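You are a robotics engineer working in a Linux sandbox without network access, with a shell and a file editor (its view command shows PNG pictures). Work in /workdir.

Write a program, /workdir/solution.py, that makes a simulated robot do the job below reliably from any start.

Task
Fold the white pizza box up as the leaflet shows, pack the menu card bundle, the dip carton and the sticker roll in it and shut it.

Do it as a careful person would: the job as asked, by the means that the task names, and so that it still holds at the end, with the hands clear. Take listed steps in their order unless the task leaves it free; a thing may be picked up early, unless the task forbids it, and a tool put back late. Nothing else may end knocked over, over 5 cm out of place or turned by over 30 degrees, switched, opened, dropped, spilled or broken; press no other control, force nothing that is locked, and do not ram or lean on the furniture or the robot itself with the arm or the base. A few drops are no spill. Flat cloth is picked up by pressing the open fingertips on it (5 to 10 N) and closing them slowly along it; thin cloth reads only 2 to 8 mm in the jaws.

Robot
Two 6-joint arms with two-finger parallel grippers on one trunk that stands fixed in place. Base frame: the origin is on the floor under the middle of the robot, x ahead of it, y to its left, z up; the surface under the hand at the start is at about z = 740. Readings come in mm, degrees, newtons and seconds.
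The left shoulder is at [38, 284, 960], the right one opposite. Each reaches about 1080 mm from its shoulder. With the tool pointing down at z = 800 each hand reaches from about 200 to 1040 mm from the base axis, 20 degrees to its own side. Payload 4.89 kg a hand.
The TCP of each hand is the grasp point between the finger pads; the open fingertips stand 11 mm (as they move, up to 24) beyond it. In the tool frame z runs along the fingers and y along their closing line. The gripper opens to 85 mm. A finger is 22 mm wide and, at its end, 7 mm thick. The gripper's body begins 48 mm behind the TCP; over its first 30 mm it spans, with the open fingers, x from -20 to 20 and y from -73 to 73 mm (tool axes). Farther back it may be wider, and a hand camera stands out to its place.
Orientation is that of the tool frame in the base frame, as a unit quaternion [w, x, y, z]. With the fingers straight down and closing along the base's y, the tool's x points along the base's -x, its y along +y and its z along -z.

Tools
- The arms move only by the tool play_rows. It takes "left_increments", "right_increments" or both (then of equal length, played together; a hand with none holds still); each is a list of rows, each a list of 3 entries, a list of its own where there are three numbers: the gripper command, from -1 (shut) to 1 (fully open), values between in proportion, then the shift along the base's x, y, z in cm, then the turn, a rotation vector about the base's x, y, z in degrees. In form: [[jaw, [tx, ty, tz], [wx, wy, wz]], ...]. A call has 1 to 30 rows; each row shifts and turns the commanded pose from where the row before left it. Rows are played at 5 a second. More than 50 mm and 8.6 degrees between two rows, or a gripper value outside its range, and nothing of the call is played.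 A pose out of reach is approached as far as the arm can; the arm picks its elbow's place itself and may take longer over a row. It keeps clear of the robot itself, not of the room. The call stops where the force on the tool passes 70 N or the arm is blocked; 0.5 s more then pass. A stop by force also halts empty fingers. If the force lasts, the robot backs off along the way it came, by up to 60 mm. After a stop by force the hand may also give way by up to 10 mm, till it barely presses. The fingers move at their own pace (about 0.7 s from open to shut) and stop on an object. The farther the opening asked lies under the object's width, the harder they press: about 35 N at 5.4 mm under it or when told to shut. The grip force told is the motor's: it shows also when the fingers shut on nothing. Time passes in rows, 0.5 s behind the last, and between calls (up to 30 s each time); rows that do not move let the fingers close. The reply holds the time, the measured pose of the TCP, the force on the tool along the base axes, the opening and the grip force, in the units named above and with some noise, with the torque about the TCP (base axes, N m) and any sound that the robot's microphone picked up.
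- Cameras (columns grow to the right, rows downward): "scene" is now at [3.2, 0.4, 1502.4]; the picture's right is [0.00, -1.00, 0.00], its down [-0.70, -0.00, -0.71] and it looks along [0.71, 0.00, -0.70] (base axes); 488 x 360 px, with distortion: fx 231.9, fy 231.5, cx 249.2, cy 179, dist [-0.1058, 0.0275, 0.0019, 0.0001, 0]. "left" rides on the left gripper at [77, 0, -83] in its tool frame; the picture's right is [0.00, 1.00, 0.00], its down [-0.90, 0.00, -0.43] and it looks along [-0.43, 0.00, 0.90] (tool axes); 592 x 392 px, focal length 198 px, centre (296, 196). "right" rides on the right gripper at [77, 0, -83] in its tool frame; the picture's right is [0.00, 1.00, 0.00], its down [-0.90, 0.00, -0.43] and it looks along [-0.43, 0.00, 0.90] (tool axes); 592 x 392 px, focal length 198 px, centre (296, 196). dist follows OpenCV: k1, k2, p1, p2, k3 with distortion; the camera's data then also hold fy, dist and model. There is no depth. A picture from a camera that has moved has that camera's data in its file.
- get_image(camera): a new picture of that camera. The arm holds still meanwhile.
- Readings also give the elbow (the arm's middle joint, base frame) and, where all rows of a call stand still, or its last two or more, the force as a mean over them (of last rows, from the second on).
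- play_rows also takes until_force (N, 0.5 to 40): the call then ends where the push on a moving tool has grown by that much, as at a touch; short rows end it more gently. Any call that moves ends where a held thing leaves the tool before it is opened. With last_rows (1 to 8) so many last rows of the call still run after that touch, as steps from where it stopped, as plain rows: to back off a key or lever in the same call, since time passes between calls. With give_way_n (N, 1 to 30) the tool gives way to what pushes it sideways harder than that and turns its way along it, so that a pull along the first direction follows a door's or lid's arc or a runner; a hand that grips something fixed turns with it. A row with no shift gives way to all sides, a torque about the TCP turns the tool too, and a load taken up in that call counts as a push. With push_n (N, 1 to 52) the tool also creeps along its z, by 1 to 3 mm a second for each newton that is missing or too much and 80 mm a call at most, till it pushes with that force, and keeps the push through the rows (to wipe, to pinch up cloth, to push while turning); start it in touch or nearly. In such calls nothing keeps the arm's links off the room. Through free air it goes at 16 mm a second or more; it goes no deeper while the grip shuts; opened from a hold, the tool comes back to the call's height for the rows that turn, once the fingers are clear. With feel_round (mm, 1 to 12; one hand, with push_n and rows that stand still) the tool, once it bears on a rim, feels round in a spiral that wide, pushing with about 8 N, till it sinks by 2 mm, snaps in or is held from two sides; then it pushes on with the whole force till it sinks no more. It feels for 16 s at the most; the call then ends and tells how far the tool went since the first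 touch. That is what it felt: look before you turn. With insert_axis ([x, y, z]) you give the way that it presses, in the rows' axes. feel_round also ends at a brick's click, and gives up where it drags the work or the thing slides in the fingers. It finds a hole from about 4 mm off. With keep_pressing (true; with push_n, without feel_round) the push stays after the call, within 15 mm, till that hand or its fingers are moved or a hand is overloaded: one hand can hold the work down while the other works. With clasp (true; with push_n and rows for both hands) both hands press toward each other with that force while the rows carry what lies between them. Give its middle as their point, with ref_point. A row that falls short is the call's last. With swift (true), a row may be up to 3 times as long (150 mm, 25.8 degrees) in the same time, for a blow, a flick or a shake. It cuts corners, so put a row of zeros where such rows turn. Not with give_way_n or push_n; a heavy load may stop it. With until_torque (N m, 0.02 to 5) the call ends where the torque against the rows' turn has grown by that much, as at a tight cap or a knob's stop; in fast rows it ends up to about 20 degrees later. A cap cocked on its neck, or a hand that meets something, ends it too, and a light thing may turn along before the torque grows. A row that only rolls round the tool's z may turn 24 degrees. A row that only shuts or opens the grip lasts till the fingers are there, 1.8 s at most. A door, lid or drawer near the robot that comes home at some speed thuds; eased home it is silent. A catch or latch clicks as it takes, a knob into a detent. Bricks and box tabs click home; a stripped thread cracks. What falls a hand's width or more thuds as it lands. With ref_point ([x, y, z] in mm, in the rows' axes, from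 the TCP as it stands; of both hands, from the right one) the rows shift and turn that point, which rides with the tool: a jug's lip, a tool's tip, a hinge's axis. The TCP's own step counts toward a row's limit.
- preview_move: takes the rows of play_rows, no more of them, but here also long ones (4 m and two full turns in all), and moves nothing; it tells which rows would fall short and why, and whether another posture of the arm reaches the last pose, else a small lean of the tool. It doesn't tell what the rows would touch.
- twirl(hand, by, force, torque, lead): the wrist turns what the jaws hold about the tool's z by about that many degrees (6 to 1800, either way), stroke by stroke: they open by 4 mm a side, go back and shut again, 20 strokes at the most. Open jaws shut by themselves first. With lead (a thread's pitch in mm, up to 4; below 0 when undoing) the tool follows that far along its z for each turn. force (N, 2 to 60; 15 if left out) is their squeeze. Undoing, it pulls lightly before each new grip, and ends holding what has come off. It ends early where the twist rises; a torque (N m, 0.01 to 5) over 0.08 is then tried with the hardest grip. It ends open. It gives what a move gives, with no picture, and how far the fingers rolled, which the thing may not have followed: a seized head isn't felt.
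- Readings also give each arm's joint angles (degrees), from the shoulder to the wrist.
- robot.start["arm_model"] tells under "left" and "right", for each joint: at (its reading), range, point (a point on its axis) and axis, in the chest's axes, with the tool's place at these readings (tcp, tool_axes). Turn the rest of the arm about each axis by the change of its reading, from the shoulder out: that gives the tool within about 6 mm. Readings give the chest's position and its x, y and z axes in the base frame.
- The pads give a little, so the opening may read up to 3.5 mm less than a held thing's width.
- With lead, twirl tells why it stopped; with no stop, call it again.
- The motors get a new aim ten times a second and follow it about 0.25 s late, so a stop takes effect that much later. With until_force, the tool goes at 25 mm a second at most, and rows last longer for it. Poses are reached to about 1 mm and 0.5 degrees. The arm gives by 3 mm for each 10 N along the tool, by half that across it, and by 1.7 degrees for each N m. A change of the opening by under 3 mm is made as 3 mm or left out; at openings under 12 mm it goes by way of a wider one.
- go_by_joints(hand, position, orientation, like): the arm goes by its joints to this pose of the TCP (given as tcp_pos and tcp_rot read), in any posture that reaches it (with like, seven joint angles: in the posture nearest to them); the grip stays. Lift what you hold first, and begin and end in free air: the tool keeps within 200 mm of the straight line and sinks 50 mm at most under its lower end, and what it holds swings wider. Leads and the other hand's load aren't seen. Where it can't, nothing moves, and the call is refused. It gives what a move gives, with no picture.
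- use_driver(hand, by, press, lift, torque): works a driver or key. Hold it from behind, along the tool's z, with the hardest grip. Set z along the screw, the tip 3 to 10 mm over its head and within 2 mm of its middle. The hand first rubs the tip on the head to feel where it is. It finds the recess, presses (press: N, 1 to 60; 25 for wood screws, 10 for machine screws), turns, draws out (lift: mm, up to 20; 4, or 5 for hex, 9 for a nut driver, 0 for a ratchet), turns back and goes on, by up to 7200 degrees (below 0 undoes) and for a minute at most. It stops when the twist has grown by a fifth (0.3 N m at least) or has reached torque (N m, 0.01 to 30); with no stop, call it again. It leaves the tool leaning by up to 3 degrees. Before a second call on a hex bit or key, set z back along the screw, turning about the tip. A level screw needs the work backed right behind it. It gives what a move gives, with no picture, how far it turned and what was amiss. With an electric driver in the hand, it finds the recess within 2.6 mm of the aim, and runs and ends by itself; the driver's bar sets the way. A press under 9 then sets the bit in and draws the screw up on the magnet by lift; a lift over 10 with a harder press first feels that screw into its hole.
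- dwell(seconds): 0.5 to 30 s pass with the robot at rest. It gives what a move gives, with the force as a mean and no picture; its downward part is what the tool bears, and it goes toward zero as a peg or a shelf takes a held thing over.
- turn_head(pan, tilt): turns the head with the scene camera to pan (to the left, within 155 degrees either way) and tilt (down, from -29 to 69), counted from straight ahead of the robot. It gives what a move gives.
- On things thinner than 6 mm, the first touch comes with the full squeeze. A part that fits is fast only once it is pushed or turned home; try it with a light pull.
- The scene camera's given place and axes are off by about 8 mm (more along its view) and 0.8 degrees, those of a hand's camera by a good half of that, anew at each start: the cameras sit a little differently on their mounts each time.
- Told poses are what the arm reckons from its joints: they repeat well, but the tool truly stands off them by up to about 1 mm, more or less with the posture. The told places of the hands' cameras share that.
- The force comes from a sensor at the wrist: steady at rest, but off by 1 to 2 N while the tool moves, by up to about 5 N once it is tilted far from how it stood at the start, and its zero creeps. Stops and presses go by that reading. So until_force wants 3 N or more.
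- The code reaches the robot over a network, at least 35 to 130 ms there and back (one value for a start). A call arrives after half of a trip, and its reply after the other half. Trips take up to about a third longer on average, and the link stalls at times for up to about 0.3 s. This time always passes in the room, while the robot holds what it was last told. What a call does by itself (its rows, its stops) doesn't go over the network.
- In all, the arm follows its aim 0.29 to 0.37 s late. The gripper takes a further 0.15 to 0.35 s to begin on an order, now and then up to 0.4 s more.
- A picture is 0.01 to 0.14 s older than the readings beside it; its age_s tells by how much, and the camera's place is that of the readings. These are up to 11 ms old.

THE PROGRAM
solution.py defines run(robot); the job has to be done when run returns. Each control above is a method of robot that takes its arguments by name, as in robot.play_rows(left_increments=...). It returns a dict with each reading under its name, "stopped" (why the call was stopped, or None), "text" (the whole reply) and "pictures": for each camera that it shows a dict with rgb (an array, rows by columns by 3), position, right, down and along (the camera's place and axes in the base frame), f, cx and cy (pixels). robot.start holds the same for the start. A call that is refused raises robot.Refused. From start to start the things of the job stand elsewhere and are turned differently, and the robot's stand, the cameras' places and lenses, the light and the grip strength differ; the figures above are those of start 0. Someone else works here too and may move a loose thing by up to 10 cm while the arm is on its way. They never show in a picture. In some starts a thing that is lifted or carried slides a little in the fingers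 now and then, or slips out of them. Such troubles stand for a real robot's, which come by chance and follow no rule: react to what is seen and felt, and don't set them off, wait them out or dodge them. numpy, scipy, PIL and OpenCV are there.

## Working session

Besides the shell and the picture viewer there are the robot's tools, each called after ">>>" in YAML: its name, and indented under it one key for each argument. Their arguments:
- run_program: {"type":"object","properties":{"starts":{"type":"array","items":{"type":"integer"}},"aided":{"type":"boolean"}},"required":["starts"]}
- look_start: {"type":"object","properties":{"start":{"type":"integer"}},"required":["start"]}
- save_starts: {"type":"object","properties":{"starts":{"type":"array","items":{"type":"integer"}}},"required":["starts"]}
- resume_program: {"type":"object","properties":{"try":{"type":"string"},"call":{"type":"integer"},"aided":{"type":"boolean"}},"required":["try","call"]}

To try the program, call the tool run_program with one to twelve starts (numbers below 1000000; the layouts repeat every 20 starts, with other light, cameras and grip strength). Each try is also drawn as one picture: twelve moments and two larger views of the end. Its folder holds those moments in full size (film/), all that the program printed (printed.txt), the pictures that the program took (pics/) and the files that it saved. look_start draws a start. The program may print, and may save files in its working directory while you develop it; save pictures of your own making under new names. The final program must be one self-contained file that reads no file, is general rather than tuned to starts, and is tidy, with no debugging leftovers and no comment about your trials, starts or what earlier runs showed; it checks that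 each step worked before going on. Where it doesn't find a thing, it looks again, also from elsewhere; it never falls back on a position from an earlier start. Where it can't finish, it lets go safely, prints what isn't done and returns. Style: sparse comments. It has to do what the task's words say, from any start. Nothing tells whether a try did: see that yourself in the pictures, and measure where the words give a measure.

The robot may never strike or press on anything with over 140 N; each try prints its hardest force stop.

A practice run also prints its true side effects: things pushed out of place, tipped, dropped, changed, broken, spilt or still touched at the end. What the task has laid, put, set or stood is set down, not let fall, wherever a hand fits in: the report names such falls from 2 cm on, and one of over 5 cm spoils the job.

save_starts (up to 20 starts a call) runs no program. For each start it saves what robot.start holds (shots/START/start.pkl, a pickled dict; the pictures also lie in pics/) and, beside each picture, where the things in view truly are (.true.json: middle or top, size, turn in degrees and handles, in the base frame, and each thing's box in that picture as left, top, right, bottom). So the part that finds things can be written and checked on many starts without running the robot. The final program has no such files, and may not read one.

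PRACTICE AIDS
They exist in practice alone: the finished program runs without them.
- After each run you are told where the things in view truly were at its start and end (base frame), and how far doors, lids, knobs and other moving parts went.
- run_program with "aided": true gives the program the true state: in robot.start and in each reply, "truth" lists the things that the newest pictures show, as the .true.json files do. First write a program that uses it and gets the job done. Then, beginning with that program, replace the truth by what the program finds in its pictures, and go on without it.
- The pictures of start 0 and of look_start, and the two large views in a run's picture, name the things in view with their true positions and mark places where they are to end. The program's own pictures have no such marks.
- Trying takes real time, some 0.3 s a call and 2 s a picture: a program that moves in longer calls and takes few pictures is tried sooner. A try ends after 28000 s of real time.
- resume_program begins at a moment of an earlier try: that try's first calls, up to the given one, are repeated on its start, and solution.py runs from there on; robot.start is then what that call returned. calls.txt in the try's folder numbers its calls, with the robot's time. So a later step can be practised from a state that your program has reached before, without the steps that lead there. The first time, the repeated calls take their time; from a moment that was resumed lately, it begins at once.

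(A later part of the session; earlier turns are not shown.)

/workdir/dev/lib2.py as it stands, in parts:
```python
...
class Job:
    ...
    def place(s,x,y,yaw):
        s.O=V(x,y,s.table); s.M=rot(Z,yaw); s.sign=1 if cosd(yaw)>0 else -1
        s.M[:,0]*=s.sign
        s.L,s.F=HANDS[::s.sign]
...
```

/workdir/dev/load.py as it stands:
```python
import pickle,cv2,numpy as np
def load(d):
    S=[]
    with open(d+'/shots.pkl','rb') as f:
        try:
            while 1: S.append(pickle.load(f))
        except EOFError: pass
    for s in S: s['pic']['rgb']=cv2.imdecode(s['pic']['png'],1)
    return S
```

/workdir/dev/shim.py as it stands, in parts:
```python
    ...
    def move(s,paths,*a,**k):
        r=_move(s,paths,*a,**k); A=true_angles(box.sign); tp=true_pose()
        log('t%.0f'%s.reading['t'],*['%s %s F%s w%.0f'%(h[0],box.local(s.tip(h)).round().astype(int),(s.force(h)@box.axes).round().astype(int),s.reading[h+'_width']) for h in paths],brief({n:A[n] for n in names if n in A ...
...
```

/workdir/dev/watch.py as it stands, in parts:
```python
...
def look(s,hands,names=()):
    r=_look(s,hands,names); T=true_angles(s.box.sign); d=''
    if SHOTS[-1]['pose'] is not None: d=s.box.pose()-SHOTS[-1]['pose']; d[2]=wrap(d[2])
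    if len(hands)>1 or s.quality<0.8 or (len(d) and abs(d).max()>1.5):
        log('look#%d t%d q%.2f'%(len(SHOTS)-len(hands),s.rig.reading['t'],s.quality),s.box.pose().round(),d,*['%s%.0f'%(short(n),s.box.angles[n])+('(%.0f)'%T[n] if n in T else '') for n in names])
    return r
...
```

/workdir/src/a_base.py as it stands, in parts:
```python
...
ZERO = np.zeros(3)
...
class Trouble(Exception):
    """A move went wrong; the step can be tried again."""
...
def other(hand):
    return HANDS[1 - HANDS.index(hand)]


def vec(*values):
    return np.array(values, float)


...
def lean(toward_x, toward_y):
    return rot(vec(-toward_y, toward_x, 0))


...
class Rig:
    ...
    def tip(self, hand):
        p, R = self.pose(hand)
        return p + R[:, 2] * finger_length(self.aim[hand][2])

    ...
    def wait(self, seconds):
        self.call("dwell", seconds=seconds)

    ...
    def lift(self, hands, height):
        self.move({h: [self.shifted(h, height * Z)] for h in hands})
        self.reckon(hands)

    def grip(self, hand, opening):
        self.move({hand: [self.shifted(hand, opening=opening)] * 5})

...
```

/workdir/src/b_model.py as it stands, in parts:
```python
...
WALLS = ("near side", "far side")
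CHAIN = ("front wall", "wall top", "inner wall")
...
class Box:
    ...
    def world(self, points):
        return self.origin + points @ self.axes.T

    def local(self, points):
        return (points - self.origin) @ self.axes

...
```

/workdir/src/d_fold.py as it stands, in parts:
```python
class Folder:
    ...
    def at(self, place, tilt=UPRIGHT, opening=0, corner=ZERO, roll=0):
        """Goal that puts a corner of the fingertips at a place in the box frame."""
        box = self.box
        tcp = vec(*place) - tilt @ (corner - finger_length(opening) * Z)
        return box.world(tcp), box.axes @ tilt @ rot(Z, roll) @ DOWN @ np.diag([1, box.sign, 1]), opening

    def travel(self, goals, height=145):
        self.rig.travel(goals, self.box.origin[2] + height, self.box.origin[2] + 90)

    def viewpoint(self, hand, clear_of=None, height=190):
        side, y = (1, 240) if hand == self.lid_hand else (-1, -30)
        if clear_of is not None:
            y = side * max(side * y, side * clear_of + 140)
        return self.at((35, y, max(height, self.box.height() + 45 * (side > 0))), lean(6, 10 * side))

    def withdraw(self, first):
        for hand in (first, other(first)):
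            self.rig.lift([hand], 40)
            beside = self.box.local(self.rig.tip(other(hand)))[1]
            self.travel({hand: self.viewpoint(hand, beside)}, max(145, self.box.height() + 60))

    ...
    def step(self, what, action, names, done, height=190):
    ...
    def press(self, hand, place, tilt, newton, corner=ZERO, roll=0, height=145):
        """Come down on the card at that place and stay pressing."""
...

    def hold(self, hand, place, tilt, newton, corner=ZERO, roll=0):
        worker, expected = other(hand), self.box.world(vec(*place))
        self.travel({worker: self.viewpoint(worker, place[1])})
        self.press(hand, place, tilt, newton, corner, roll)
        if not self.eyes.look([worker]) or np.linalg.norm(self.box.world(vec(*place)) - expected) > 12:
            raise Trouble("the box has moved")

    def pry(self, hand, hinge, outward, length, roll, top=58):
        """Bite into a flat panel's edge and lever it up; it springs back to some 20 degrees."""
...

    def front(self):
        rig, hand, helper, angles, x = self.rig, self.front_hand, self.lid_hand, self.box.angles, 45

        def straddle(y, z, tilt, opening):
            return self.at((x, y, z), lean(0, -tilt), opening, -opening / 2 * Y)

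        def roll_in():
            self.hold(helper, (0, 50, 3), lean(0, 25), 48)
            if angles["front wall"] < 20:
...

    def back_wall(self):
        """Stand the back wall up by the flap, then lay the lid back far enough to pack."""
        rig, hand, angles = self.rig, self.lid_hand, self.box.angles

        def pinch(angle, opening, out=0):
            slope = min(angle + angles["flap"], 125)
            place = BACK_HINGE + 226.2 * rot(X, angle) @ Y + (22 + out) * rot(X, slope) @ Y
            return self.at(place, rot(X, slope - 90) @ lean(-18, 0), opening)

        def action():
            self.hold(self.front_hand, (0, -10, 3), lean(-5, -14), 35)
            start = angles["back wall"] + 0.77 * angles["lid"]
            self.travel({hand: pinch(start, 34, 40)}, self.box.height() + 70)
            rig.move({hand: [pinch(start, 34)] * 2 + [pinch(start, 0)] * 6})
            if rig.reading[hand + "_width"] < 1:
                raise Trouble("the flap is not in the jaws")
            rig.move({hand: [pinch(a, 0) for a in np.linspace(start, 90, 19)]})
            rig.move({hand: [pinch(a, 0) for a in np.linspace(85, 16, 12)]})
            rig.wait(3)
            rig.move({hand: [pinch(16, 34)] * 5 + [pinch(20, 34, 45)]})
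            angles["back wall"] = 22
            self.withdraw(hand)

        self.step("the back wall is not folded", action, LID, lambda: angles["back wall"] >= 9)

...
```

View /workdir/start0/pics/000_scene.png

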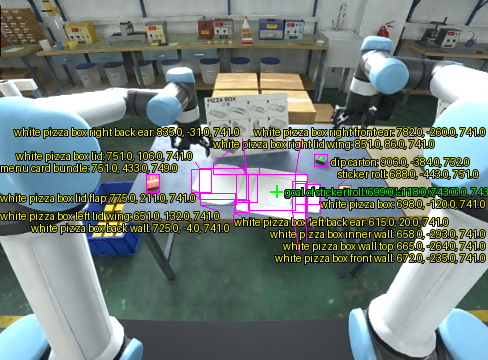

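```bash
cd /workdir && cut -c1-220 runs/044_start9/log.txt | sed -e 's/  */ /g' | head -60; ls runs/044_start9 runs/025*
```

```text
look survey 1.9 [ 696.6 189.2 -178.9] 
look calib 4.1 [ 696.7 189.4 -178.9] 
look calib 6.9 [ 696.7 189.4 -178.9] 
look calib 11.5 [ 696.7 189.4 -178.9] 
look calib 15.0 [ 696.7 189.4 -178.9] 
drag [ 696.7 189.4 -178.9] [-10. -59.4 -1.1]
pressed t 19.9 | l e[ 0. 0.2 -0.3] F[-2.1 0. 9.1] w0.0 | r e[-0.2 -0.2 -0.4] F[-2.1 -0.3 8.7] w0.0 | 
dragged t 22.0 | l e[ 1. 1.2 -0.1] F[0.4 4.7 7. ] w0.0 | r e[ 1.2 1.4 -0.1] F[1.1 3.1 8.4] w0.0 | 
look drag 24.6 [689.7 129.6 179.7] 
drag [689.7 129.6 179.7] [-2.9 0.4 0.3]
look flat 25.8 [689.7 129.6 179.7] 
look 64.4 [690.9 128.2 179.5] ns=90
look 103.1 [688.2 126.9 180. ] fs=86
look 166.6 [693.8 126.4 178.9] nfe=88 nbe=88 ffe=81 fbe=82
STOP 215.2 stopped in row 1 (left hand): the held thing left the tool; the commanded pose is now the measured one
 >> 223.1 ['heard: click, click']
look 238.7 [694.4 126.9 178.6] fw=90 wt=90 iw=89
look 238.7 [694.4 126.9 178.6] fw=90 wt=90 iw=89
look 278.8 [694.6 129.4 178.4] nw=100
look 318.4 [694.1 130.6 178.3] fw=101
look 359.5 [695.8 133.8 178.1] flap=55
 >> 376.0 ['right hand out of reach, approached as far as the arm can: row 18 (row 18: joint 3 at its end (1 is at the shoulder); short by 12.0 mm and 0.0 degrees']
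look 398.4 [692.2 103.7 178.2] bw=-0 lid=7 flap=55
 >> 413.6 ['right hand out of reach, approached as far as the arm can: row 18 (row 18: joint 3 at its end (1 is at the shoulder); short by 8.0 mm and 0.0 degrees)']
look 429.9 [692.2 100.4 178.5] bw=-0 lid=31 flap=50
 >> 432.7 ['stops so far: 1, the hardest at 158 N']
STOP 432.7 stopped in row 12 (right hand): the force on the tool passed its limit at 158 N (the readings are from after t
TROUBLE stopped in row 12 (right hand): the force on the tool passed its limit at 158 N (the readings are from after the stop); the commanded pose is now the measured one
 >> 434.0 ['stops so far: 1, the hardest at 158 N']
 >> 436.5 ['stops so far: 1, the hardest at 158 N']
look 436.5 [693.2 103.1 178.7] bw=-0 lid=29 flap=50
 >> 438.6 ['stops so far: 1, the hardest at 158 N']
 >> 440.7 ['stops so far: 1, the hardest at 158 N']
 >> 442.5 ['stops so far: 1, the hardest at 158 N']
 >> 444.2 ['stops so far: 1, the hardest at 158 N']
 >> 446.4 ['stops so far: 1, the hardest at 158 N']
 >> 449.7 ['stops so far: 1, the hardest at 158 N']
 >> 453.1 ['stops so far: 1, the hardest at 158 N']
 >> 455.6 ['stops so far: 1, the hardest at 158 N']
 >> 458.7 ['stops so far: 1, the hardest at 158 N']
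 >> 464.2 ['stops so far: 1, the hardest at 158 N']
 >> 466.1 ['stops so far: 1, the hardest at 158 N']
 >> 468.0 ['stops so far: 1, the hardest at 158 N']
look 468.0 [693.4 102. 178.6] bw=7 lid=32 flap=43
 >> 471.0 ['stops so far: 2, the hardest at 173 N']
STOP 471.0 stopped in row 12 (right hand): the force on the tool passed its limit at 173 N (the readings are from after t
TROUBLE stopped in row 12 (right hand): the force on the tool passed its limit at 173 N (the readings are from after the stop); the commanded pose is now the measured one
 >> 472.1 ['stops so far: 2, the hardest at 173 N']
 >> 475.4 ['stops so far: 2, the hardest at 173 N']
look 475.4 [695.2 103.1 178.7] bw=7 lid=30 flap=43
 >> 476.6 ['stops so far: 2, the hardest at 173 N']
 >> 478.7 ['stops so far: 2, the hardest at 173 N']
 >> 480.6 ['stops so far: 2, the hardest at 173 N']
 >> 482.2 ['stops so far: 2, the hardest at 173 N']
 >> 483.8 ['stops so far: 2, the hardest at 173 N']
 >> 487.1 ['stops so far: 2, the hardest at 173 N']
TROUBLE the flap is not in the jaws
 >> 488.1 ['stops so far: 2, the hardest at 173 N']
 >> 490.6 ['stops so far: 2, the hardest at 173 N']
look 490.6 [694.8 103.8 178.7] bw=7 lid=30 flap=43
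runs/025_start16:
calls.txt
film
film.png
log.txt
pics
printed.txt
solution.py

runs/044_start9:
calls.txt
film
film.png
log.txt
pics
printed.txt
shots.pkl
solution.py
```

```bash
cd /workdir && for d in runs/02[0-5]_*; do echo "== $d"; cut -c1-200 $d/log.txt | sed -e 's/  */ /g' | head -42; done 2>/dev/null | head -190
```

```text
== runs/020_start16
card z 744.0874265276005
dz -0.4729980201802846
bite t 14.3 | r e[-6.9 -0. 1.1] F[-17.7 -2.3 7.2] w0.0 | box 658 2 741 2.0 0
pried t 16.2 | r e[-3.7 -0. 0.5] F[-9.7 0.1 3.4] w0.0 | box 659 2 741 2.0 0 ls=48
let t 17.4 | r e[ 0.1 -0.3 0.3] F[0.6 0.5 0. ] w0.0 | box 659 2 741 2.0 0 ls=20
top t 21.6 | r e[-2.2 0.6 6.2] F[-10.5 -2.2 16.2] w0.0 | box 659 2 741 2.0 0 lbe=-26 lfe=-26 ls=147
held t 28.1 | r e[-0.1 0.8 3.2] F[-3.4 0. 8.1] w0.0 | box 659 2 741 2.0 0 lbe=-50 lfe=-50 ls=152
off t 29.9 | r e[ 0.3 -0.6 -0.3] F[ 0.5 -0.5 -0.4] w0.0 | box 659 2 741 2.0 0 lbe=-25 lfe=-25 ls=89
card z 743.8278756692135
dz -0.4729980201802846
bite t 44.5 | r e[ 7. -1. 1.5] F[22.4 2.1 -0.5] w0.0 | box 657 2 741 2.0 0 lbe=-25 lfe=-25 ls=89
pried t 46.4 | r e[ 2.6 -1.1 2.3] F[9.2 0.3 2.9] w0.0 | box 656 2 741 2.0 0 lbe=-25 lfe=-25 ls=89 rs=51
let t 47.6 | r e[-1.1 -0.5 -0.1] F[ 0.5 -0.8 -0.5] w0.0 | box 656 2 741 2.0 0 lbe=-25 lfe=-25 ls=89 rs=21
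top t 51.7 | r e[2.8 0.4 8.5] F[ 6.2 -0.1 14.4] w0.0 | box 656 2 741 2.0 0 lbe=-25 lfe=-25 ls=89 rbe=-18 rfe=-18 rs=144
held t 58.3 | r e[1.9 0.4 7. ] F[ 4.5 -0.4 11.6] w0.0 | box 657 2 741 2.0 0 lbe=-25 lfe=-25 ls=89 rbe=-28 rfe=-28 rs=147
off t 60.1 | r e[-1.1 -0.4 -0.8] F[ 0.1 0.2 -0.8] w0.0 | box 657 2 741 2.0 0 lbe=-25 lfe=-25 ls=89 rbe=-12 rfe=-12 rs=86
card z 744.821218646453
ear t 78.2 | r e[-0.7 -0.3 -0.4] F[-0.1 -0.4 -0.4] w0.0 | box 656 3 742 1.0 0 lbe=-25 rbe=-12 rfe=153 rs=84 wt=1
off t 79.6 | r e[-0.2 -0.7 -0.6] F[ 0.2 0. -0.1] w0.0 | box 656 3 742 1.0 0 lbe=-25 rbe=-12 rfe=84 rs=82 wt=1
ear t 86.9 | r e[-0.1 -0.7 -0.3] F[-0.5 1.1 -0.8] w0.0 | box 657 3 742 1.0 0 lbe=-25 ls=89 rbe=152 rfe=83 rs=85
off t 88.2 | r e[-0.1 -0.4 -0.5] F[0.3 0.2 0.1] w0.0 | box 657 3 742 1.0 0 lbe=-25 ls=89 rbe=83 rfe=83 rs=82
ear t 95.4 | r e[-0.8 -1. -0.8] F[0.8 0. 0.1] w0.0 | box 657 2 742 1.0 0 lbe=155 lfe=-25 ls=88 rbe=83 rs=82
off t 96.7 | r e[-0.3 -0.7 -0.2] F[ 0.6 0.2 -0.6] w0.0 | box 657 2 742 1.0 0 lbe=85 lfe=-25 ls=83 rbe=83 rfe=83 rs=82
ear t 104.0 | r e[-0.4 -0.9 -0.5] F[ 1.1 -0.1 -0.7] w0.0 | box 657 2 742 1.0 0 lbe=84 lfe=153 ls=88 rbe=83 rfe=83 wt=1
off t 105.4 | r e[-1. -0.9 -0.2] F[ 0.1 -0.2 -0.2] w0.0 | box 657 2 742 1.0 0 lbe=84 lfe=84 ls=83 rbe=83 rfe=83 wt=1
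card z 743.8878730725398
hold t 117.5 | l e[ 2.2 -0.5 -1.4] F[-3.7 0.3 33.7] w0.0 | box 657 2 741 1.0 0 lbe=84 lfe=84 ls=83 rbe=83 rfe=83 rs=82 wt=1
dz -0.4729980201802846
bite t 122.5 | r e[ 0.6 -7.7 0.9] F[ -0.3 -21.8 2.3] w0.0 | box 657 6 741 2.0 0 lbe=84 lfe=84 ls=83 rbe=83 rfe=83 rs=82
pried t 124.4 | r e[ 0.7 -2.9 3.1] F[ 1.1 -9.3 7.4] w0.0 | box 658 6 741 2.0 0 iw=44 lbe=84 lfe=84 ls=83 rbe=83 rfe=83 rs=82 wt=14
let t 125.7 | r e[ 0. 1.1 -0.2] F[ 1. 0.4 -0.2] w0.0 | box 658 6 741 2.0 0 iw=17 lbe=84 lfe=84 ls=83 rbe=83 rfe=83 rs=82 wt=1
(-62, 74) t 129.1 | r e[-0.2 -0.1 1.2] F[ 0. -1.2 1.7] w0.0 | box 658 6 741 1.0 0 fw=77 iw=69 lbe=84 lfe=87 ls=83 rbe=83 rfe=87 rs=82 wt=14
(-160, 90) t 130.4 | r e[-0.8 0.2 -0.2] F[ 0.3 -0.3 -0.9] w0.0 | box 658 6 741 1.0 0 fw=35 iw=34 lbe=84 lfe=84 ls=83 rbe=83 rfe=83 rs=82 wt=4
ready t 134.4 | box 658 5 741 1.0 0 fw=35 iw=34 lbe=84 lfe=84 ls=83 rbe=83 rfe=83 rs=82 wt=4
(-95, 86, 20) t 136.0 | r e[ 0.8 -0.2 0.1] F[-0.2 -1.4 0.1] w29.6 | box 658 5 741 1.0 0 fw=73 iw=43 lbe=84 lfe=87 ls=83 rbe=83 rfe=86 rs=82 wt=6
(-72, 76, 20) t 137.2 | r e[ 0.8 -0.6 1.2] F[-0.2 -1.6 3. ] w30.0 | box 658 5 741 1.0 0 fw=83 iw=56 lbe=84 lfe=88 ls=83 rbe=83 rfe=88 rs=82 wt=10
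(-62, 60, 20) t 138.3 | r e[0.9 0.3 2.4] F[-1.2 -0.9 5.8] w31.3 | box 658 5 741 1.0 0 fw=90 iw=75 lbe=84 lfe=90 ls=83 rbe=83 rfe=90 rs=82 wt=14
(-61, 50, 14) t 139.3 | r e[ 0.7 -0.4 2.8] F[ 0.9 -0.9 4.9] w30.4 | box 658 5 741 1.0 0 fw=91 iw=94 lbe=84 lfe=91 ls=83 rbe=83 rfe=92 rs=82 wt=14
(-61, 40, 7) t 140.4 | r e[1.2 0.7 5.5] F[ 1.2 -0.2 9.8] w31.3 | box 658 5 741 1.0 0 fw=91 iw=104 lbe=84 lfe=92 ls=83 rbe=83 rfe=91 rs=82 wt=15
(-61, 30, 0) t 141.6 | r e[1.3 1.4 9.6] F[-2.6 -0.2 18.7] w35.7 | box 658 5 741 1.0 0 fw=90 iw=110 lbe=84 lfe=90 ls=83 rbe=83 rfe=90 rs=83 wt=18
(-61, 20, 0) t 142.5 | r e[ 1.2 2.6 12.9] F[-4. 3.2 25.4] w41.2 | box 658 5 741 1.0 0 fw=89 iw=112 lbe=84 lfe=90 ls=84 rbe=83 rfe=90 rs=84 wt=21
STOP stopped in row 4 (right hand): the held thing left the tool; the commanded pose is now the measured one
== runs/021_start16
ready t 157.6 | box 658 4 741 1.0 0 fw=52 iw=72 lbe=84 lfe=86 ls=88 rbe=83 rfe=85 rs=86 wt=29
(-95, 78, 20) t 159.0 | r e[-0.1 -0.4 0.3] F[-0.3 -1.2 -0.1] w30.4 | box 658 4 741 1.0 0 fw=52 iw=72 lbe=84 lfe=86 ls=88 rbe=83 rfe=85 rs=86 wt=29
(-72, 74, 20) t 160.1 | r e[-0.2 -0.6 0. ] F[-0.3 -0.3 0.2] w30.4 | box 658 4 741 1.0 0 fw=52 iw=72 lbe=84 lfe=86 ls=88 rbe=83 rfe=85 rs=86 wt=29
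(-62, 60, 20) t 161.3 | r e[ 0.1 -2.4 4.4] F[-0.9 -6.5 10.7] w32.3 | box 658 4 741 1.0 0 fw=60 iw=84 lbe=84 lfe=88 ls=90 rbe=83 rfe=90 rs=90 wt=37
(-61, 50, 14) t 162.9 | r e[ 1. -1.2 3.2] F[ 0.2 -2.7 6.3] w34.4 | box 658 4 741 1.0 0 fw=70 iw=83 lbe=84 lfe=88 ls=90 rbe=83 rfe=105 rs=92 wt=37
(-61, 40, 7) t 164.9 | r e[ 1.1 0.7 10.2] F[-0.7 -0.3 21.6] w35.9 | box 658 4 741 1.0 0 fw=70 iw=83 lbe=84 lfe=88 ls=90 rbe=83 rfe=105 rs=92 wt=36
(-61, 30, 0) t 166.9 | r e[1.3 1.9 4.6] F[1.5 4.4 7.2] w68.0 | box 658 4 741 1.0 0 fw=69 iw=88 lbe=84 lfe=88 ls=90 rbe=83 rfe=102 rs=92 wt=32
w20 t 169.1 | r e[0.8 2. 3.8] F[3. 5.6 8.1] w80.4 | box 658 4 741 1.0 0 fw=68 iw=88 lbe=84 lfe=88 ls=90 rbe=83 rfe=89 rs=91 wt=32
w0 t 175.4 | r e[0.8 1.5 3.6] F[3. 4.3 7.4] w81.3 | box 658 4 741 1.0 0 fw=68 iw=88 lbe=84 lfe=88 ls=90 rbe=83 rfe=89 rs=91 wt=32
z24 t 177.1 | r e[0.8 1.7 3.1] F[1. 3.1 6.9] w86.3 | box 658 4 741 1.0 0 fw=67 iw=88 lbe=84 lfe=88 ls=90 rbe=83 rfe=88 rs=90 wt=32
z20 t 178.1 | r e[0.8 1.5 6.8] F[-1.7 2.1 15.5] w86.7 | box 658 4 741 1.0 0 fw=67 iw=88 lbe=84 lfe=88 ls=90 rbe=83 rfe=88 rs=90 wt=32
z15 t 179.0 | r e[1. 0.1 9.3] F[-1.1 -0.9 19. ] w87.1 | box 658 4 741 1.0 0 fw=67 iw=84 lbe=84 lfe=88 ls=90 rbe=83 rfe=88 rs=90 wt=36
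z10 t 180.0 | r e[ 1.3 -1.5 11.9] F[-3. -8.5 26.6] w87.1 | box 658 4 741 1.0 0 fw=66 iw=80 lbe=84 lfe=88 ls=90 rbe=83 rfe=88 rs=90 wt=40
open t 187.4 | r e[ 2. -1.5 12. ] F[ 0.3 -5.7 26.4] w87.6 | box 658 4 741 1.0 0 fw=66 iw=79 lbe=84 lfe=88 ls=90 rbe=83 rfe=88 rs=90 wt=41
STOP stopped in row 2 (right hand): the held thing left the tool; the commanded pose is now the measured one
end t 189.8 | r e[-0.2 -0.1 -0.5] F[ 0.8 -0.4 -0.3] w30.4 | box 658 4 741 1.0 0 fw=52 iw=72 lbe=84 lfe=87 ls=90 rbe=83 rfe=85 rs=86 wt=29
== runs/022_start16
ready t 141.6 | box 658 5 741 1.0 0 fw=90 iw=110 lbe=84 lfe=90 ls=83 rbe=83 rfe=90 rs=83 wt=18
w20 t 143.1 | r e[1.3 5.3 6.7] F[-0.1 11.8 31.8] w23.5 | box 658 5 741 1.0 0 fw=89 iw=112 lbe=84 lfe=90 ls=84 rbe=83 rfe=90 rs=84 wt=28
w0 t 145.8 | r e[ 1.3 1.5 -0.7] F[ 3.1 4.6 17. ] w15.5 | box 658 5 741 1.0 0 fw=90 iw=116 lbe=84 lfe=90 ls=87 rbe=83 rfe=90 rs=87 wt=48
z26 t 147.4 | r e[ 1.4 -0.9 0. ] F[ 2. -1.3 19.2] w9.2 | box 658 5 741 1.0 0 fw=90 iw=120 lbe=84 lfe=90 ls=88 rbe=83 rfe=90 rs=88 wt=59
z22 t 148.4 | r e[ 1.4 -0.9 3.7] F[-0.5 -3.9 27.1] w9.2 | box 658 5 741 1.0 0 fw=90 iw=120 lbe=84 lfe=90 ls=88 rbe=83 rfe=90 rs=88 wt=60
z17 t 149.3 | r e[ 1.2 -1. 4.1] F[ 0.6 -4.3 27.9] w9.2 | box 658 5 741 1.0 0 fw=90 iw=119 lbe=84 lfe=90 ls=88 rbe=83 rfe=90 rs=88 wt=60
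z12 t 150.3 | r e[ 1.3 -0.9 3.6] F[ 0.4 -4.2 28.5] w9.2 | box 658 5 741 1.0 0 fw=90 iw=119 lbe=84 lfe=90 ls=88 rbe=83 rfe=90 rs=88 wt=61
z8 t 151.2 | r e[ 1.5 -1.1 4. ] F[-1.1 -4.4 27.8] w9.2 | box 658 5 741 1.0 0 fw=90 iw=118 lbe=84 lfe=90 ls=88 rbe=83 rfe=90 rs=88 wt=61
open t 152.8 | r e[-1.1 -0.7 -8. ] F[-0.4 -0.6 5. ] w20.4 | box 658 5 741 1.0 0 fw=90 iw=117 lbe=84 lfe=90 ls=88 rbe=83 rfe=90 rs=88 wt=56
end t 154.6 | r e[-0.7 -1.3 -9.5] F[ 0.1 -0.2 0.2] w30.4 | box 658 5 741 1.0 0 fw=52 iw=70 lbe=84 lfe=86 ls=88 rbe=83 rfe=85 rs=86 wt=32
== runs/023_start16
ready t 153.5 | box 658 4 741 1.0 0 fw=90 iw=121 lbe=84 lfe=90 ls=88 rbe=83 rfe=90 rs=88 wt=58
tilt t 154.7 | r e[ 0.4 -1.6 -1.1] F[ 4.3 -7.4 -1.9] w10.7 | box 658 4 744 1.0 1 bw=1 fw=90 iw=120 lbe=84 lfe=90 ls=88 rbe=83 rfe=90 rs=88 wt=60
z20 t 155.6 | r e[ 0.4 -2.3 0.2] F[ 0.7 -11.6 3. ] w12.0 | box 658 4 741 1.0 0 fw=90 iw=120 lbe=84 lfe=90 ls=88 rbe=83 rfe=90 rs=88 wt=60
z14 t 156.6 | r e[ 0.4 -2.2 6. ] F[ -2.2 -12.2 14.5] w12.4 | box 658 4 741 1.0 0 fw=90 iw=120 lbe=84 lfe=90 ls=88 rbe=83 rfe=90 rs=88 wt=60
z8 t 157.5 | r e[ 0.7 -2.4 10.4] F[ -4.5 -13.1 25.3] w12.8 | box 658 5 741 1.0 0 fw=90 iw=119 lbe=84 lfe=90 ls=88 rbe=83 rfe=90 rs=88 wt=60
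moved t 161.3 | r e[-0.7 0.6 -0.8] F[ 0. -0.3 -0.2] w12.4 | box 658 4 741 1.0 0 fw=90 iw=121 lbe=84 lfe=90 ls=88 rbe=83 rfe=90 rs=88 wt=54
free t 162.2 | r e[-0.1 0.5 -0.9] F[0. 0.1 0.5] w12.4 | box 658 4 741 1.0 0 fw=90 iw=120 lbe=84 lfe=90 ls=88 rbe=83 rfe=90 rs=88 wt=55
z60 t 165.7 | l e[0.3 0.1 0.6] F[-0.1 1.1 -0.3] w0.0 | box 658 4 741 1.0 0 fw=90 iw=120 lbe=84 lfe=90 ls=88 rbe=83 rfe=90 rs=88 wt=56
z57 t 166.7 | l e[ 0.2 -0.3 1.7] F[-0.3 1.4 2.8] w0.0 | box 658 4 742 1.0 0 fw=90 iw=120 lbe=84 lfe=90 ls=88 rbe=83 rfe=90 rs=88 wt=56
z54 t 167.6 | l e[ 0.1 -0.3 4.5] F[-1. 1.9 6.9] w0.0 | box 658 4 742 1.0 0 fw=90 iw=120 lbe=84 lfe=90 ls=88 rbe=83 rfe=90 rs=88 wt=56
z51 t 168.6 | l e[ 0.1 -0.3 7.3] F[-1.7 2.8 12.8] w0.0 | box 658 4 742 1.0 0 fw=90 iw=119 lbe=84 lfe=90 ls=88 rbe=83 rfe=90 rs=88 wt=56
z48 t 169.5 | l e[ 0.1 -0.3 9.9] F[-2.6 3.6 17.8] w0.0 | box 658 4 742 2.0 0 fw=90 iw=114 lbe=84 lfe=90 ls=88 rbe=83 rfe=90 rs=88 wt=62
z45 t 170.5 | l e[ 0.1 -0.4 11.9] F[-2.9 4.2 22.1] w0.0 | box 658 4 742 2.0 0 fw=90 iw=107 lbe=84 lfe=90 ls=88 rbe=83 rfe=90 rs=88 wt=70
z42 t 171.4 | l e[-0. -0.5 14.8] F[-4.1 5. 28.1] w0.0 | box 658 4 742 2.0 0 fw=90 iw=107 lbe=84 lfe=90 ls=88 rbe=83 rfe=90 rs=88 wt=70
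off t 173.2 | r e[-0.3 0.6 -1. ] F[-0.2 -0.7 0.7] w11.5 | box 658 5 742 2.0 0 fw=90 iw=111 lbe=84 lfe=90 ls=88 rbe=83 rfe=90 rs=88 wt=66
end t 177.5 | r e[-0.8 0.7 -0.2] F[ 0.1 -0.2 -0.7] w30.9 | box 661 -9 802 2.0 13 bw=2 fw=88 iw=99 lbe=84 lfe=89 ls=88 lid=2 rbe=83 rfe=89 rs=88 wt=50
== runs/024_start16
ready t 170.5 | l e[0. 0. 0.] F[-2.9 4.2 22.1] w0.0 | box 658 4 742 2.0 0 fw=90 iw=107 lbe=84 lfe=90 ls=88 rbe=83 rs=88 wt=70
shut t 172.4 | r e[ 0. -0.2 -0.1] F[ 2.4 -3.1 0.1] w9.7 | l e[ 0. 0.5 -0.3] F[-2.9 5.6 22.1] w0.0 | box 657 5 742 2.0 0 fw=90 iw=108 lbe=84 lfe=90 ls=88 rbe=83 rs=88 wt=73
z2 t 173.4 | l e[0. 0.3 1.6] F[-4.3 6.8 24.9] w0.0 | box 657 5 742 2.0 0 fw=90 iw=107 lbe=84 lfe=90 ls=88 rbe=83 rs=88 wt=73
z4 t 174.3 | l e[0.2 0.4 3.3] F[-4.2 5.5 28.1] w0.0 | box 657 5 742 2.0 0 fw=90 iw=106 lbe=84 lfe=90 ls=88 rbe=83 rs=88 wt=74
off t 176.1 | r e[-0.2 1.1 0. ] F[ 0.6 -0.6 0.2] w9.7 | box 658 6 742 2.0 0 fw=90 iw=106 lbe=84 lfe=90 ls=88 rbe=83 rs=88 wt=74
open t 179.8 | r e[-1.4 0.5 -0.2] F[ 0.6 -0.2 0.1] w25.6 | box 658 6 742 2.0 0 fw=90 iw=108 lbe=84 lfe=90 ls=88 rbe=83 rs=88 wt=71
end t 180.9 | r e[-1.1 0.7 0.2] F[ 0.3 -0.6 -0.9] w25.6 | box 658 6 742 2.0 0 fw=90 iw=108 lbe=84 lfe=90 ls=88 rbe=83 rs=88 wt=71
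== runs/025_start16
ready t 181.0 | l e[0. 0. 0.] F[ 0.1 0.8 -0.5] w0.0 | box 658 6 742 2.0 0 fw=90 iw=108 lbe=84 lfe=90 ls=88 rbe=83 rs=88 wt=71
z56 t 185.1 | r e[-0. -0. 0.9] F[ 0.4 -0.3 2.9] w0.0 | box 658 6 741 2.0 0 fw=90 iw=108 lbe=84 lfe=90 ls=88 rbe=83 rs=88 wt=71
z52 t 186.1 | r e[-0. 0.1 4.4] F[-1.8 -1.1 10.8] w0.0 | box 658 6 741 2.0 0 fw=90 iw=106 lbe=84 lfe=90 ls=88 rbe=83 rs=88 wt=73
 >> ['heard: click, click']
z49 t 187.0 | r e[-0.1 0.5 6.7] F[-2.6 -0.3 15.3] w0.0 | box 658 6 741 2.0 0 fw=90 iw=99 lbe=84 lfe=90 ls=89 rbe=83 rs=89 wt=80
z46 t 188.0 | r e[-0.1 0.5 9.6] F[-4.8 -0.1 22.2] w0.0 | box 658 6 741 2.0 0 fw=90 iw=99 lbe=84 lfe=90 ls=89 rbe=83 rs=89 wt=80
z43 t 188.9 | r e[-0.1 0.8 11.8] F[-5.7 0. 27.4] w0.0 | box 658 6 741 2.0 0 fw=90 iw=96 lbe=84 lfe=90 ls=89 rbe=83 rs=89 wt=85
z40 t 189.9 | r e[-0.1 1. 14.6] F[-7.2 -1. 32.3] w0.0 | box 658 6 741 2.0 0 fw=90 iw=94 lbe=84 lfe=90 ls=89 rbe=83 rs=89 wt=87
z38 t 190.9 | r e[-0.1 1.1 16.4] F[-8.1 -1.8 36.6] w0.0 | box 658 6 741 2.0 0 fw=90 iw=92 lbe=84 lfe=90 ls=89 rbe=83 rs=89 wt=89
t: 190.9
left_tcp_pos: [598.2, 69.1, 874.5]
left_tcp_rot: [0.256, -0.012, 0.959, -0.122]
left_force: [-0.2, 0.7, -0.2]
left_wrist_torque: [-0.07, -0.02, -0.04]
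left_width: 0.0
left_finger_force: 16.5
left_joint angles: [20.1, 25.8, 0.0, 118.9, 177.4, 87.5, 22.3]
left_elbow: [231.0, 349.9, 1343.0]
right_tcp_pos: [659.9, -81.3, 818.9]
right_tcp_rot: [-0.003, 0.717, -0.697, 0.003]
right_force: [-8.1, -1.8, 36.6]
right_wrist_torque: [-0.02, 0.33, 0.01]
right_width: 0.0
right_finger_force: 11.3
right_joint angles: [18.3, 38.0, 0.0, 88.9, 127.3, 90.2, -73.4]
right_elbow: [306.1, -331.0, 1295.0]
right joints allow a turn about the tool's z of: [240.0, -100.0]
chest position: [-0.8, 0.1, 960.1]
chest axes: [[1.0, 0.0, 0.001], [0.0, 1.0, -0.0001], [-0.001, 0.0001, 1.0]]
head pan, tilt: [3.7, 49.2]
held t 196.4 | r e[ 0.1 1.2 16.3] F[-7.8 -1.1 36.7] w0.0 | box 658 6 741 2.0 0 fw=90 iw=91 lbe=84 lfe=90 ls=89 rbe=83 rs=89 wt=90
end t 199.6 | r e[ 0.1 0.3 -0.3] F[ 0.2 -0.2 0.4] w0.0 | box 658 6 742 2.0 0 fw=90 iw=91 lbe=84 lfe=90 ls=89 rbe=83 rs=89 wt=88
```

```bash
cd /workdir && diff <(sed -n '/def front/,/def back_wall/p' runs/044_start9/solution.py) <(sed -n '/def front/,/def back_wall/p' src/d_fold.py); sed -n '/def pry/,/def sweep/p' runs/044_start9/solution.py | diff - <(sed -n '/def pry/,/def sweep/p' src/d_fold.py); grep -n "" runs/044_start9/calls.txt | sed -n 95,125p | cut -c1-120
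```

```text
2c2
<         rig, hand, helper, x = self.rig, self.front_hand, self.lid_hand, 45
---
>         rig, hand, helper, angles, x = self.rig, self.front_hand, self.lid_hand, self.box.angles, 45
7c7
<         def action():
---
>         def roll_in():
9,10c9,10
<             if self.box.angles["front wall"] < 20:
<                 if self.box.angles["inner wall"] < 12:
---
>             if angles["front wall"] < 20:
>                 if angles["wall top"] + angles["inner wall"] < 15:
18,19c18,19
<             self.travel({hand: straddle(-235, 18, 40, 50)}, 125)
<             for key in ((-195, 29, 40, 50), (-165, 38, 40, 50), (-135, 42, 40, 50), (-115, 44, 40, 50), (-96, 45, 40, 50),
---
>             self.travel({hand: straddle(-200, 28, 40, 50)}, 125)
>             for key in ((-165, 38, 40, 50), (-135, 42, 40, 50), (-115, 44, 40, 50), (-96, 45, 40, 50),
36c36,39
<         def seat():
---
>         def action():
>             nonlocal seated
>             if angles["front wall"] < 86:
>                 return roll_in()
39a43
>             seated = True
41,73c45,48
<         def locked():
<             if self.eyes.front_stands() and rig.clicks < 2:
<                 seat()
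<             return self.eyes.front_stands() and rig.clicks >= 2
< 
<         rig.clicks = 0
<         self.step("the inner wall's tabs have not clicked home", action, locked)
< 
<     def hold_front_wall(self):
<         self.hold(self.front_hand, (0, -88, 55), lean(0, -45), 25, -6.5 * Y)
< 
<     def swing_back_wall(self, end):
<         """Stand the back wall up by the flap, and let it down again to that angle."""
<         rig, hand, angles = self.rig, self.lid_hand, self.box.angles
<         self.hold_front_wall()
<         start, flap = angles["back wall"] + angles["lid"], angles["flap"]
< 
<         def pinch(angle, opening, out=0):
<             slope = min(angle + flap, 125)
<             place = BACK_HINGE + 226.2 * rot(X, angle) @ Y + (22 + out) * rot(X, slope) @ Y
<             return self.at(place, rot(X, slope - 90), opening)
< 
<         self.travel({hand: pinch(start, 34, 40)}, self.box.height() + 70)
<         rig.move({hand: [pinch(start, 34)] * 2 + [pinch(start, 0)] * 6})
<         if rig.reading[hand + "_width"] < 1:
<             raise Trouble("the flap is not in the jaws")
<         rig.move({hand: [pinch(a, 0) for a in np.arange(start, 93, 5)]})
<         rig.wait(2)
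<         rig.move({hand: [pinch(a, 0) for a in np.linspace(90, end, 12)]})
<         rig.wait(5)
<         rig.move({hand: [pinch(end, 34)] * 5 + [pinch(end, 34, 45)]})
<         angles["back wall"] = end + 10
<         self.travel({hand: self.viewpoint(hand)}, self.box.height() + 70)
---
>         rig.clicks, seated = 0, False
>         self.step("the inner wall's tabs have not clicked home", action, [*CHAIN, *WALLS],
>                   lambda: angles["front wall"] >= 86 and (rig.clicks >= 2 or seated))
>         angles.update(dict.fromkeys([*CHAIN, "near front ear", "far front ear"], 90))
76,115d50
<     def front_stands(s):
<         A=s.look(HANDS,CHAIN); return A['front wall']>85
<     def lid_is_shut(s):
<         A=s.look(HANDS,LID); return A['back wall']+A['lid']>174
< def survey(rig,eyes):
<     def down(x,y,z,roll=0,tilt=UPRIGHT): return vec(x,y,z),tilt@rot(Z,roll)@DOWN,0
<     rig.travel({'left':down(600,300,1100),'right':down(600,-300,1100)},1100)
<     eyes.look(HANDS,tag='survey')
<     c=eyes.box.world(vec(0,80,0))
<     for z,roll,t in ((1040,0,0),(960,75,0),(960,-75,0),(900,0,20)):
<         rig.travel({h:down(min(c[0],740),c[1]+170*s,z,roll*s,lean(-t,10*s)) for h,s in zip(HANDS,(1,-1))},z)
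<         eyes.look(HANDS,tag='calib')
< def drag(rig,eyes,F,goal):
<     box=eyes.box
<     for it in range(5):
<         now=box.pose(); d=goal-now; d[2]=wrap(d[2])
<         log('drag',now,d)
<         if np.hypot(*d[:2])<25 and abs(d[2])<4: return
<         spots={F.front_hand:(vec(0,-70,3),-15),F.lid_hand:(vec(0,260,3),15)}
<         def grips(k,up=0):
<             box.put(*(now+k*d)); g={h:F.at(p+up*Z,lean(0,t)) for h,(p,t) in spots.items()}; box.put(*now); return g
<         F.travel(grips(0,12))
<         rig.move({h:[g] for h,g in grips(0,-8).items()},until_force=3)
<         rig.move({h:[rig.shifted(h)]*4 for h in HANDS},push_n=10,insert_axis=[0,0,-1]); show(rig,'pressed')
<         dz={h:rig.pose(h)[0][2]-grips(0)[h][0][2] for h in HANDS}
<         for h in HANDS: rig.aim[h]=(*rig.pose(h),0)
<         ks=np.linspace(0,1.1,int(max(np.hypot(*d[:2])/12,abs(d[2])/2.5))+3)[1:]
<         rig.move({h:[grips(k,dz[h])[h] for k in ks] for h in HANDS},push_n=10,insert_axis=[0,0,-1]); show(rig,'dragged')
<         for h in HANDS: rig.aim[h]=(*rig.pose(h),0)
<         rig.move({h:[rig.shifted(h,35*Z)] for h in HANDS})
<         box.put(*(now+d)); F.travel({h:F.viewpoint(h) for h in HANDS}); eyes.look(HANDS,tag='drag')
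< def run(robot):
<     rig=Rig(robot); eyes=Eyes(rig); F=Folder(rig,eyes); box=eyes.box
<     survey(rig,eyes)
<     x,y,yaw=box.pose()
<     drag(rig,eyes,F,vec(min(x-10,720),np.clip(y,-70*box.sign-60,-70*box.sign+60),0 if box.sign>0 else 180))
<     F.travel({h:F.viewpoint(h) for h in HANDS}); eyes.look(HANDS,tag='flat')
<     try:
<         for f in (F.sides,F.ears,F.front,F.wings_and_flap,F.back_wall,F.shut): f()
<     except Unfinished as e: log('UNFINISHED',e)
95:95 159.8 s play_rows
96:96 160.7 s play_rows
97:97 164.6 s play_rows
98:98 166.6 s play_rows
99:99 166.6 s get_image
100:100 166.7 s get_image
101:101 168.0 s play_rows
102:102 170.3 s play_rows
103:103 172.0 s play_rows
104:104 173.7 s play_rows
105:105 173.7 s get_image
106:106 178.3 s play_rows
107:107 179.8 s play_rows
108:108 181.2 s play_rows
109:109 182.1 s play_rows
110:110 184.8 s play_rows
111:111 185.9 s play_rows
112:112 189.8 s play_rows
113:113 194.3 s play_rows
114:114 195.6 s play_rows
115:115 196.8 s play_rows
116:116 198.1 s play_rows
117:117 199.2 s play_rows
118:118 200.3 s play_rows
119:119 201.4 s play_rows
120:120 203.1 s play_rows
121:121 204.2 s play_rows
122:122 205.7 s play_rows
123:123 208.6 s play_rows
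124:124 210.1 s play_rows
125:125 212.2 s play_rows
```

```bash
cd /workdir && python - <<'E'
import re
s=open('src/d_fold.py').read()
a=s.index("    def front(self):"); b=s.index("    def back_wall(self):")
s=s[:a]+'''    def curl_front(self):
        """Raise the front panels and push them over, so that they stay curled inward."""
        rig, hand, angles = self.rig, self.front_hand, self.box.angles

        def finger(*path):
            return [self.at((0, y, z), corner=11 * Y, roll=90) for y, z in path]

        if sum(angles[name] for name in CHAIN) < 15:
            self.pry(hand, (0, -148), -Y, 53.5, 90, top=60)
        else:
            self.travel({hand: finger((-215, 4))[0]})
        rig.move({hand: finger((-206, 4), (-196, 4), (-190, 14), (-183, 26), (-174, 38), (-163, 50), (-150, 60),
                               (-135, 68), (-120, 73), (-105, 76), (-90, 77), (-75, 77), (-60, 73))})
        rig.wait(4)
        rig.move({hand: finger((-90, 80), (-120, 88), (-150, 100))})
        self.glance(hand, CHAIN)

    def roll_front_in(self):
        """Pinch the front wall double over the ears, and press its tabs home from above."""
        rig, hand, helper, angles, x = self.rig, self.front_hand, self.lid_hand, self.box.angles, 45

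        def straddle(y, z, tilt, opening):
            return self.at((x, y, z), lean(0, -tilt), opening, -opening / 2 * Y)

        def pinch(z, *openings):
            rig.move({hand: [self.at((x, -88, z), opening=opening) for opening in openings]})

        self.hold(helper, (0, 50, 3), lean(0, 25), 48)
        if angles["front wall"] < 30:
            self.curl_front()
        # The outer finger stands the front wall up, the inner one lays the inner wall over.
        self.travel({hand: straddle(-212, 27, 40, 50)}, 135)
        way = [straddle(*key) for key in (
            (-165, 38, 40, 50), (-135, 42, 40, 50), (-115, 44, 40, 50), (-96, 45, 40, 50),
            (-95, 45, 28, 46), (-95, 43, 16, 40), (-95, 39, 7, 34), (-95, 32, 0, 30))]
        for goal in way:
            rig.move({hand: [goal]}, step=15)
        pinch(28, 20, 20, 20, 20, 0, 0, 0, 0)
        if rig.reading[hand + "_width"] > 26:
            rig.move({hand: [(p, R, 70) for p, R, _ in way[:0:-1]]}, step=15)
            return self.withdraw(hand)
        pinch(18, 0)
        pinch(18, 16, 16, 16, 16)
        pinch(12, 16)
        rig.grip(hand, 10)
        rig.lift([helper], 40)
        beside = self.at((-70, 10, 85), lean(-35, 12), corner=-11 * X)
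        self.travel({helper: beside}, 90)
        self.press(helper, (-60, -87, 57), lean(-35, 12), 35, -11 * X, height=90)
        rig.grip(hand, 0)
        rig.grip(hand, 30)
        rig.lift([hand], 55)
        rig.lift([helper], 35)
        rig.move({helper: [beside]})
        self.withdraw(helper)

    def front(self):
        rig, hand, angles = self.rig, self.front_hand, self.box.angles

        def action():
            nonlocal seated
            if angles["front wall"] < 86:
                return self.roll_front_in()
            self.press(hand, (0, -88, 56), UPRIGHT, 40, roll=90)
            rig.wait(1)
            self.withdraw(hand)
            seated = True

        rig.clicks, seated = 0, False
        self.step("the inner wall's tabs have not clicked home", action, [*CHAIN, *WALLS],
                  lambda: angles["front wall"] >= 86 and (rig.clicks >= 2 or seated))
        angles.update(dict.fromkeys([*CHAIN, "near front ear", "far front ear"], 90))

'''+s[b:]
s=s.replace('''    def hold(self, hand, place, tilt, newton, corner=ZERO, roll=0):
        worker, expected = other(hand), self.box.world(vec(*place))
        self.travel({worker: self.viewpoint(worker, place[1])})
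        self.press(hand, place, tilt, newton, corner, roll)
        if not self.eyes.look([worker]) or np.linalg.norm(self.box.world(vec(*place)) - expected) > 12:
            raise Trouble("the box has moved")
''','''    def glance(self, hand, names=()):
        """A look with one hand while the other holds the box."""
        held = self.rig.tip(other(hand))
        before = self.box.local(held)
        self.travel({hand: self.viewpoint(hand, before[1])})
        if not self.eyes.look([hand], names) or np.linalg.norm(self.box.local(held) - before) > 12:
            raise Trouble("the box has moved")

    def hold(self, hand, place, tilt, newton, corner=ZERO, roll=0):
        worker = other(hand)
        self.travel({worker: self.viewpoint(worker, place[1])})
        self.press(hand, place, tilt, newton, corner, roll)
        self.glance(worker)
''')
open('src/d_fold.py','w').write(s)
E
dev/res.py 048_start6 208 'trace(CHAIN,box); globals().update(TRIES=1); F.front()'
```

```text
1217 solution.py
['109 208.6 s get_image', '110 208.8 s get_image']
```

>>> resume_program:
  try: "048_start6"
  call: 110
  aided: true

```text
start 6: the program ran to its end; ended at 299 s after 55 calls; force stops 0; side effects: none; picture: runs/050_start6/film.png
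truly, at the start (base frame, mm): white pizza box middle [673.0, -14.0, 741.0], turned -161.0 degrees; menu card bundle middle [745.0, 375.0, 749.0], turned 165.0 degrees; white pizza box inside top [673.0, -16.0, 743.0], turned -161.0 degrees; dip carton middle [649.0, -398.0, 752.0], turned 41.0 degrees; sticker roll middle [528.0, -243.0, 751.0], turned 63.0 degrees; white pizza box inner wall middle [616.0, 154.0, 741.0], turned to -0.0 degrees (shut 90.0, open 0.0); white pizza box wall top middle [625.0, 126.0, 741.0], turned to -0.0 degrees (shut 90.0, open 0.0); white pizza box right front ear middle [528.0, 61.0, 741.0], turned to -0.0 degrees (shut 90.0, open 0.0); white pizza box front wall middle [635.0, 98.0, 741.0], turned to -0.0 degrees (shut 90.0, open 0.0); white pizza box right lid wing middle [650.0, -270.0, 741.0], turned to 0.0 degrees (shut 90.0, open 0.0); white pizza box right back ear middle [603.0, -162.0, 741.0], turned to 0.0 degrees (shut 90.0, open 0.0); white pizza box left front ear middle [742.0, 133.0, 741.0], turned to -0.0 degrees (shut 90.0, open 0.0); white pizza box right side middle [565.0, -50.0, 741.0], turned to 0.0 degrees (shut 90.0, open 0.0); white pizza box lid middle [747.0, -234.0, 741.0], turned to 0.0 degrees (shut 90.0, open 0.0); white pizza box lid flap middle [781.0, -336.0, 741.0], turned to 0.0 degrees (shut 90.0, open 0.0); white pizza box back wall middle [710.0, -126.0, 741.0], turned to -0.0 degrees (shut 90.0, open 0.0)
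truly, at the end (base frame, mm): white pizza box middle [664.0, 102.0, 742.0], turned -180.0 degrees; menu card bundle middle [745.0, 375.0, 749.0], turned 165.0 degrees; white pizza box inside top [664.0, 101.0, 743.0], turned -180.0 degrees; dip carton middle [649.0, -398.0, 752.0], turned 41.0 degrees; sticker roll middle [528.0, -243.0, 751.0], turned 63.0 degrees; white pizza box wall top middle [663.0, 191.0, 794.0], turned to 92.0 degrees (shut 90.0, open 0.0); white pizza box left side middle [751.0, 103.0, 768.0], turned to 89.6 degrees (shut 90.0, open 0.0); white pizza box left front ear middle [721.0, 191.0, 768.0], turned to 89.6 degrees (shut 90.0, open 0.0); white pizza box inner wall middle [663.0, 187.0, 768.0], turned to 87.2 degrees (shut 90.0, open 0.0); white pizza box front wall middle [663.0, 194.0, 768.0], turned to 89.5 degrees (shut 90.0, open 0.0); white pizza box right front ear middle [606.0, 190.0, 768.0], turned to 89.6 degrees (shut 90.0, open 0.0); white pizza box lid middle [666.0, -129.0, 741.0], turned to 0.0 degrees (shut 90.0, open 0.0); white pizza box left lid wing middle [769.0, -131.0, 742.0], turned to 0.1 degrees (shut 90.0, open 0.0); white pizza box left back ear middle [722.0, 12.0, 768.0], turned to 84.5 degrees (shut 90.0, open 0.0); white pizza box right side middle [577.0, 102.0, 768.0], turned to 89.6 degrees (shut 90.0, open 0.0); white pizza box lid flap middle [667.0, -237.0, 742.0], turned to 0.1 degrees (shut 90.0, open 0.0)
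truly, parts that move: white pizza box inner wall turns from 90 (shut) to 0 (open) degrees: -0 at the start, -0 to 123.9 on the way, 87.2 at the end; white pizza box wall top turns from 90 (shut) to 0 (open) degrees: -0 at the start, -0.2 to 93.1 on the way, 92 at the end; white pizza box right front ear turns from 90 (shut) to 0 (open) degrees: -0 at the start, -0 to 90.1 on the way, 89.6 at the end; white pizza box front wall turns from 90 (shut) to 0 (open) degrees: -0 at the start, -0 to 90.5 on the way, 89.5 at the end; white pizza box right lid wing turns from 90 (shut) to 0 (open) degrees: 0 at the start, 0 to 0.1 on the way, 0.1 at the end; white pizza box right back ear turns from 90 (shut) to 0 (open) degrees: 0 at the start, 0 to 85.9 on the way, 85.8 at the end; white pizza box left front ear turns from 90 (shut) to 0 (open) degrees: -0 at the start, -0 to 90.5 on the way, 89.6 at the end; white pizza box right side turns from 90 (shut) to 0 (open) degrees: 0 at the start, 0 to 89.6 on the way, 89.6 at the end
```

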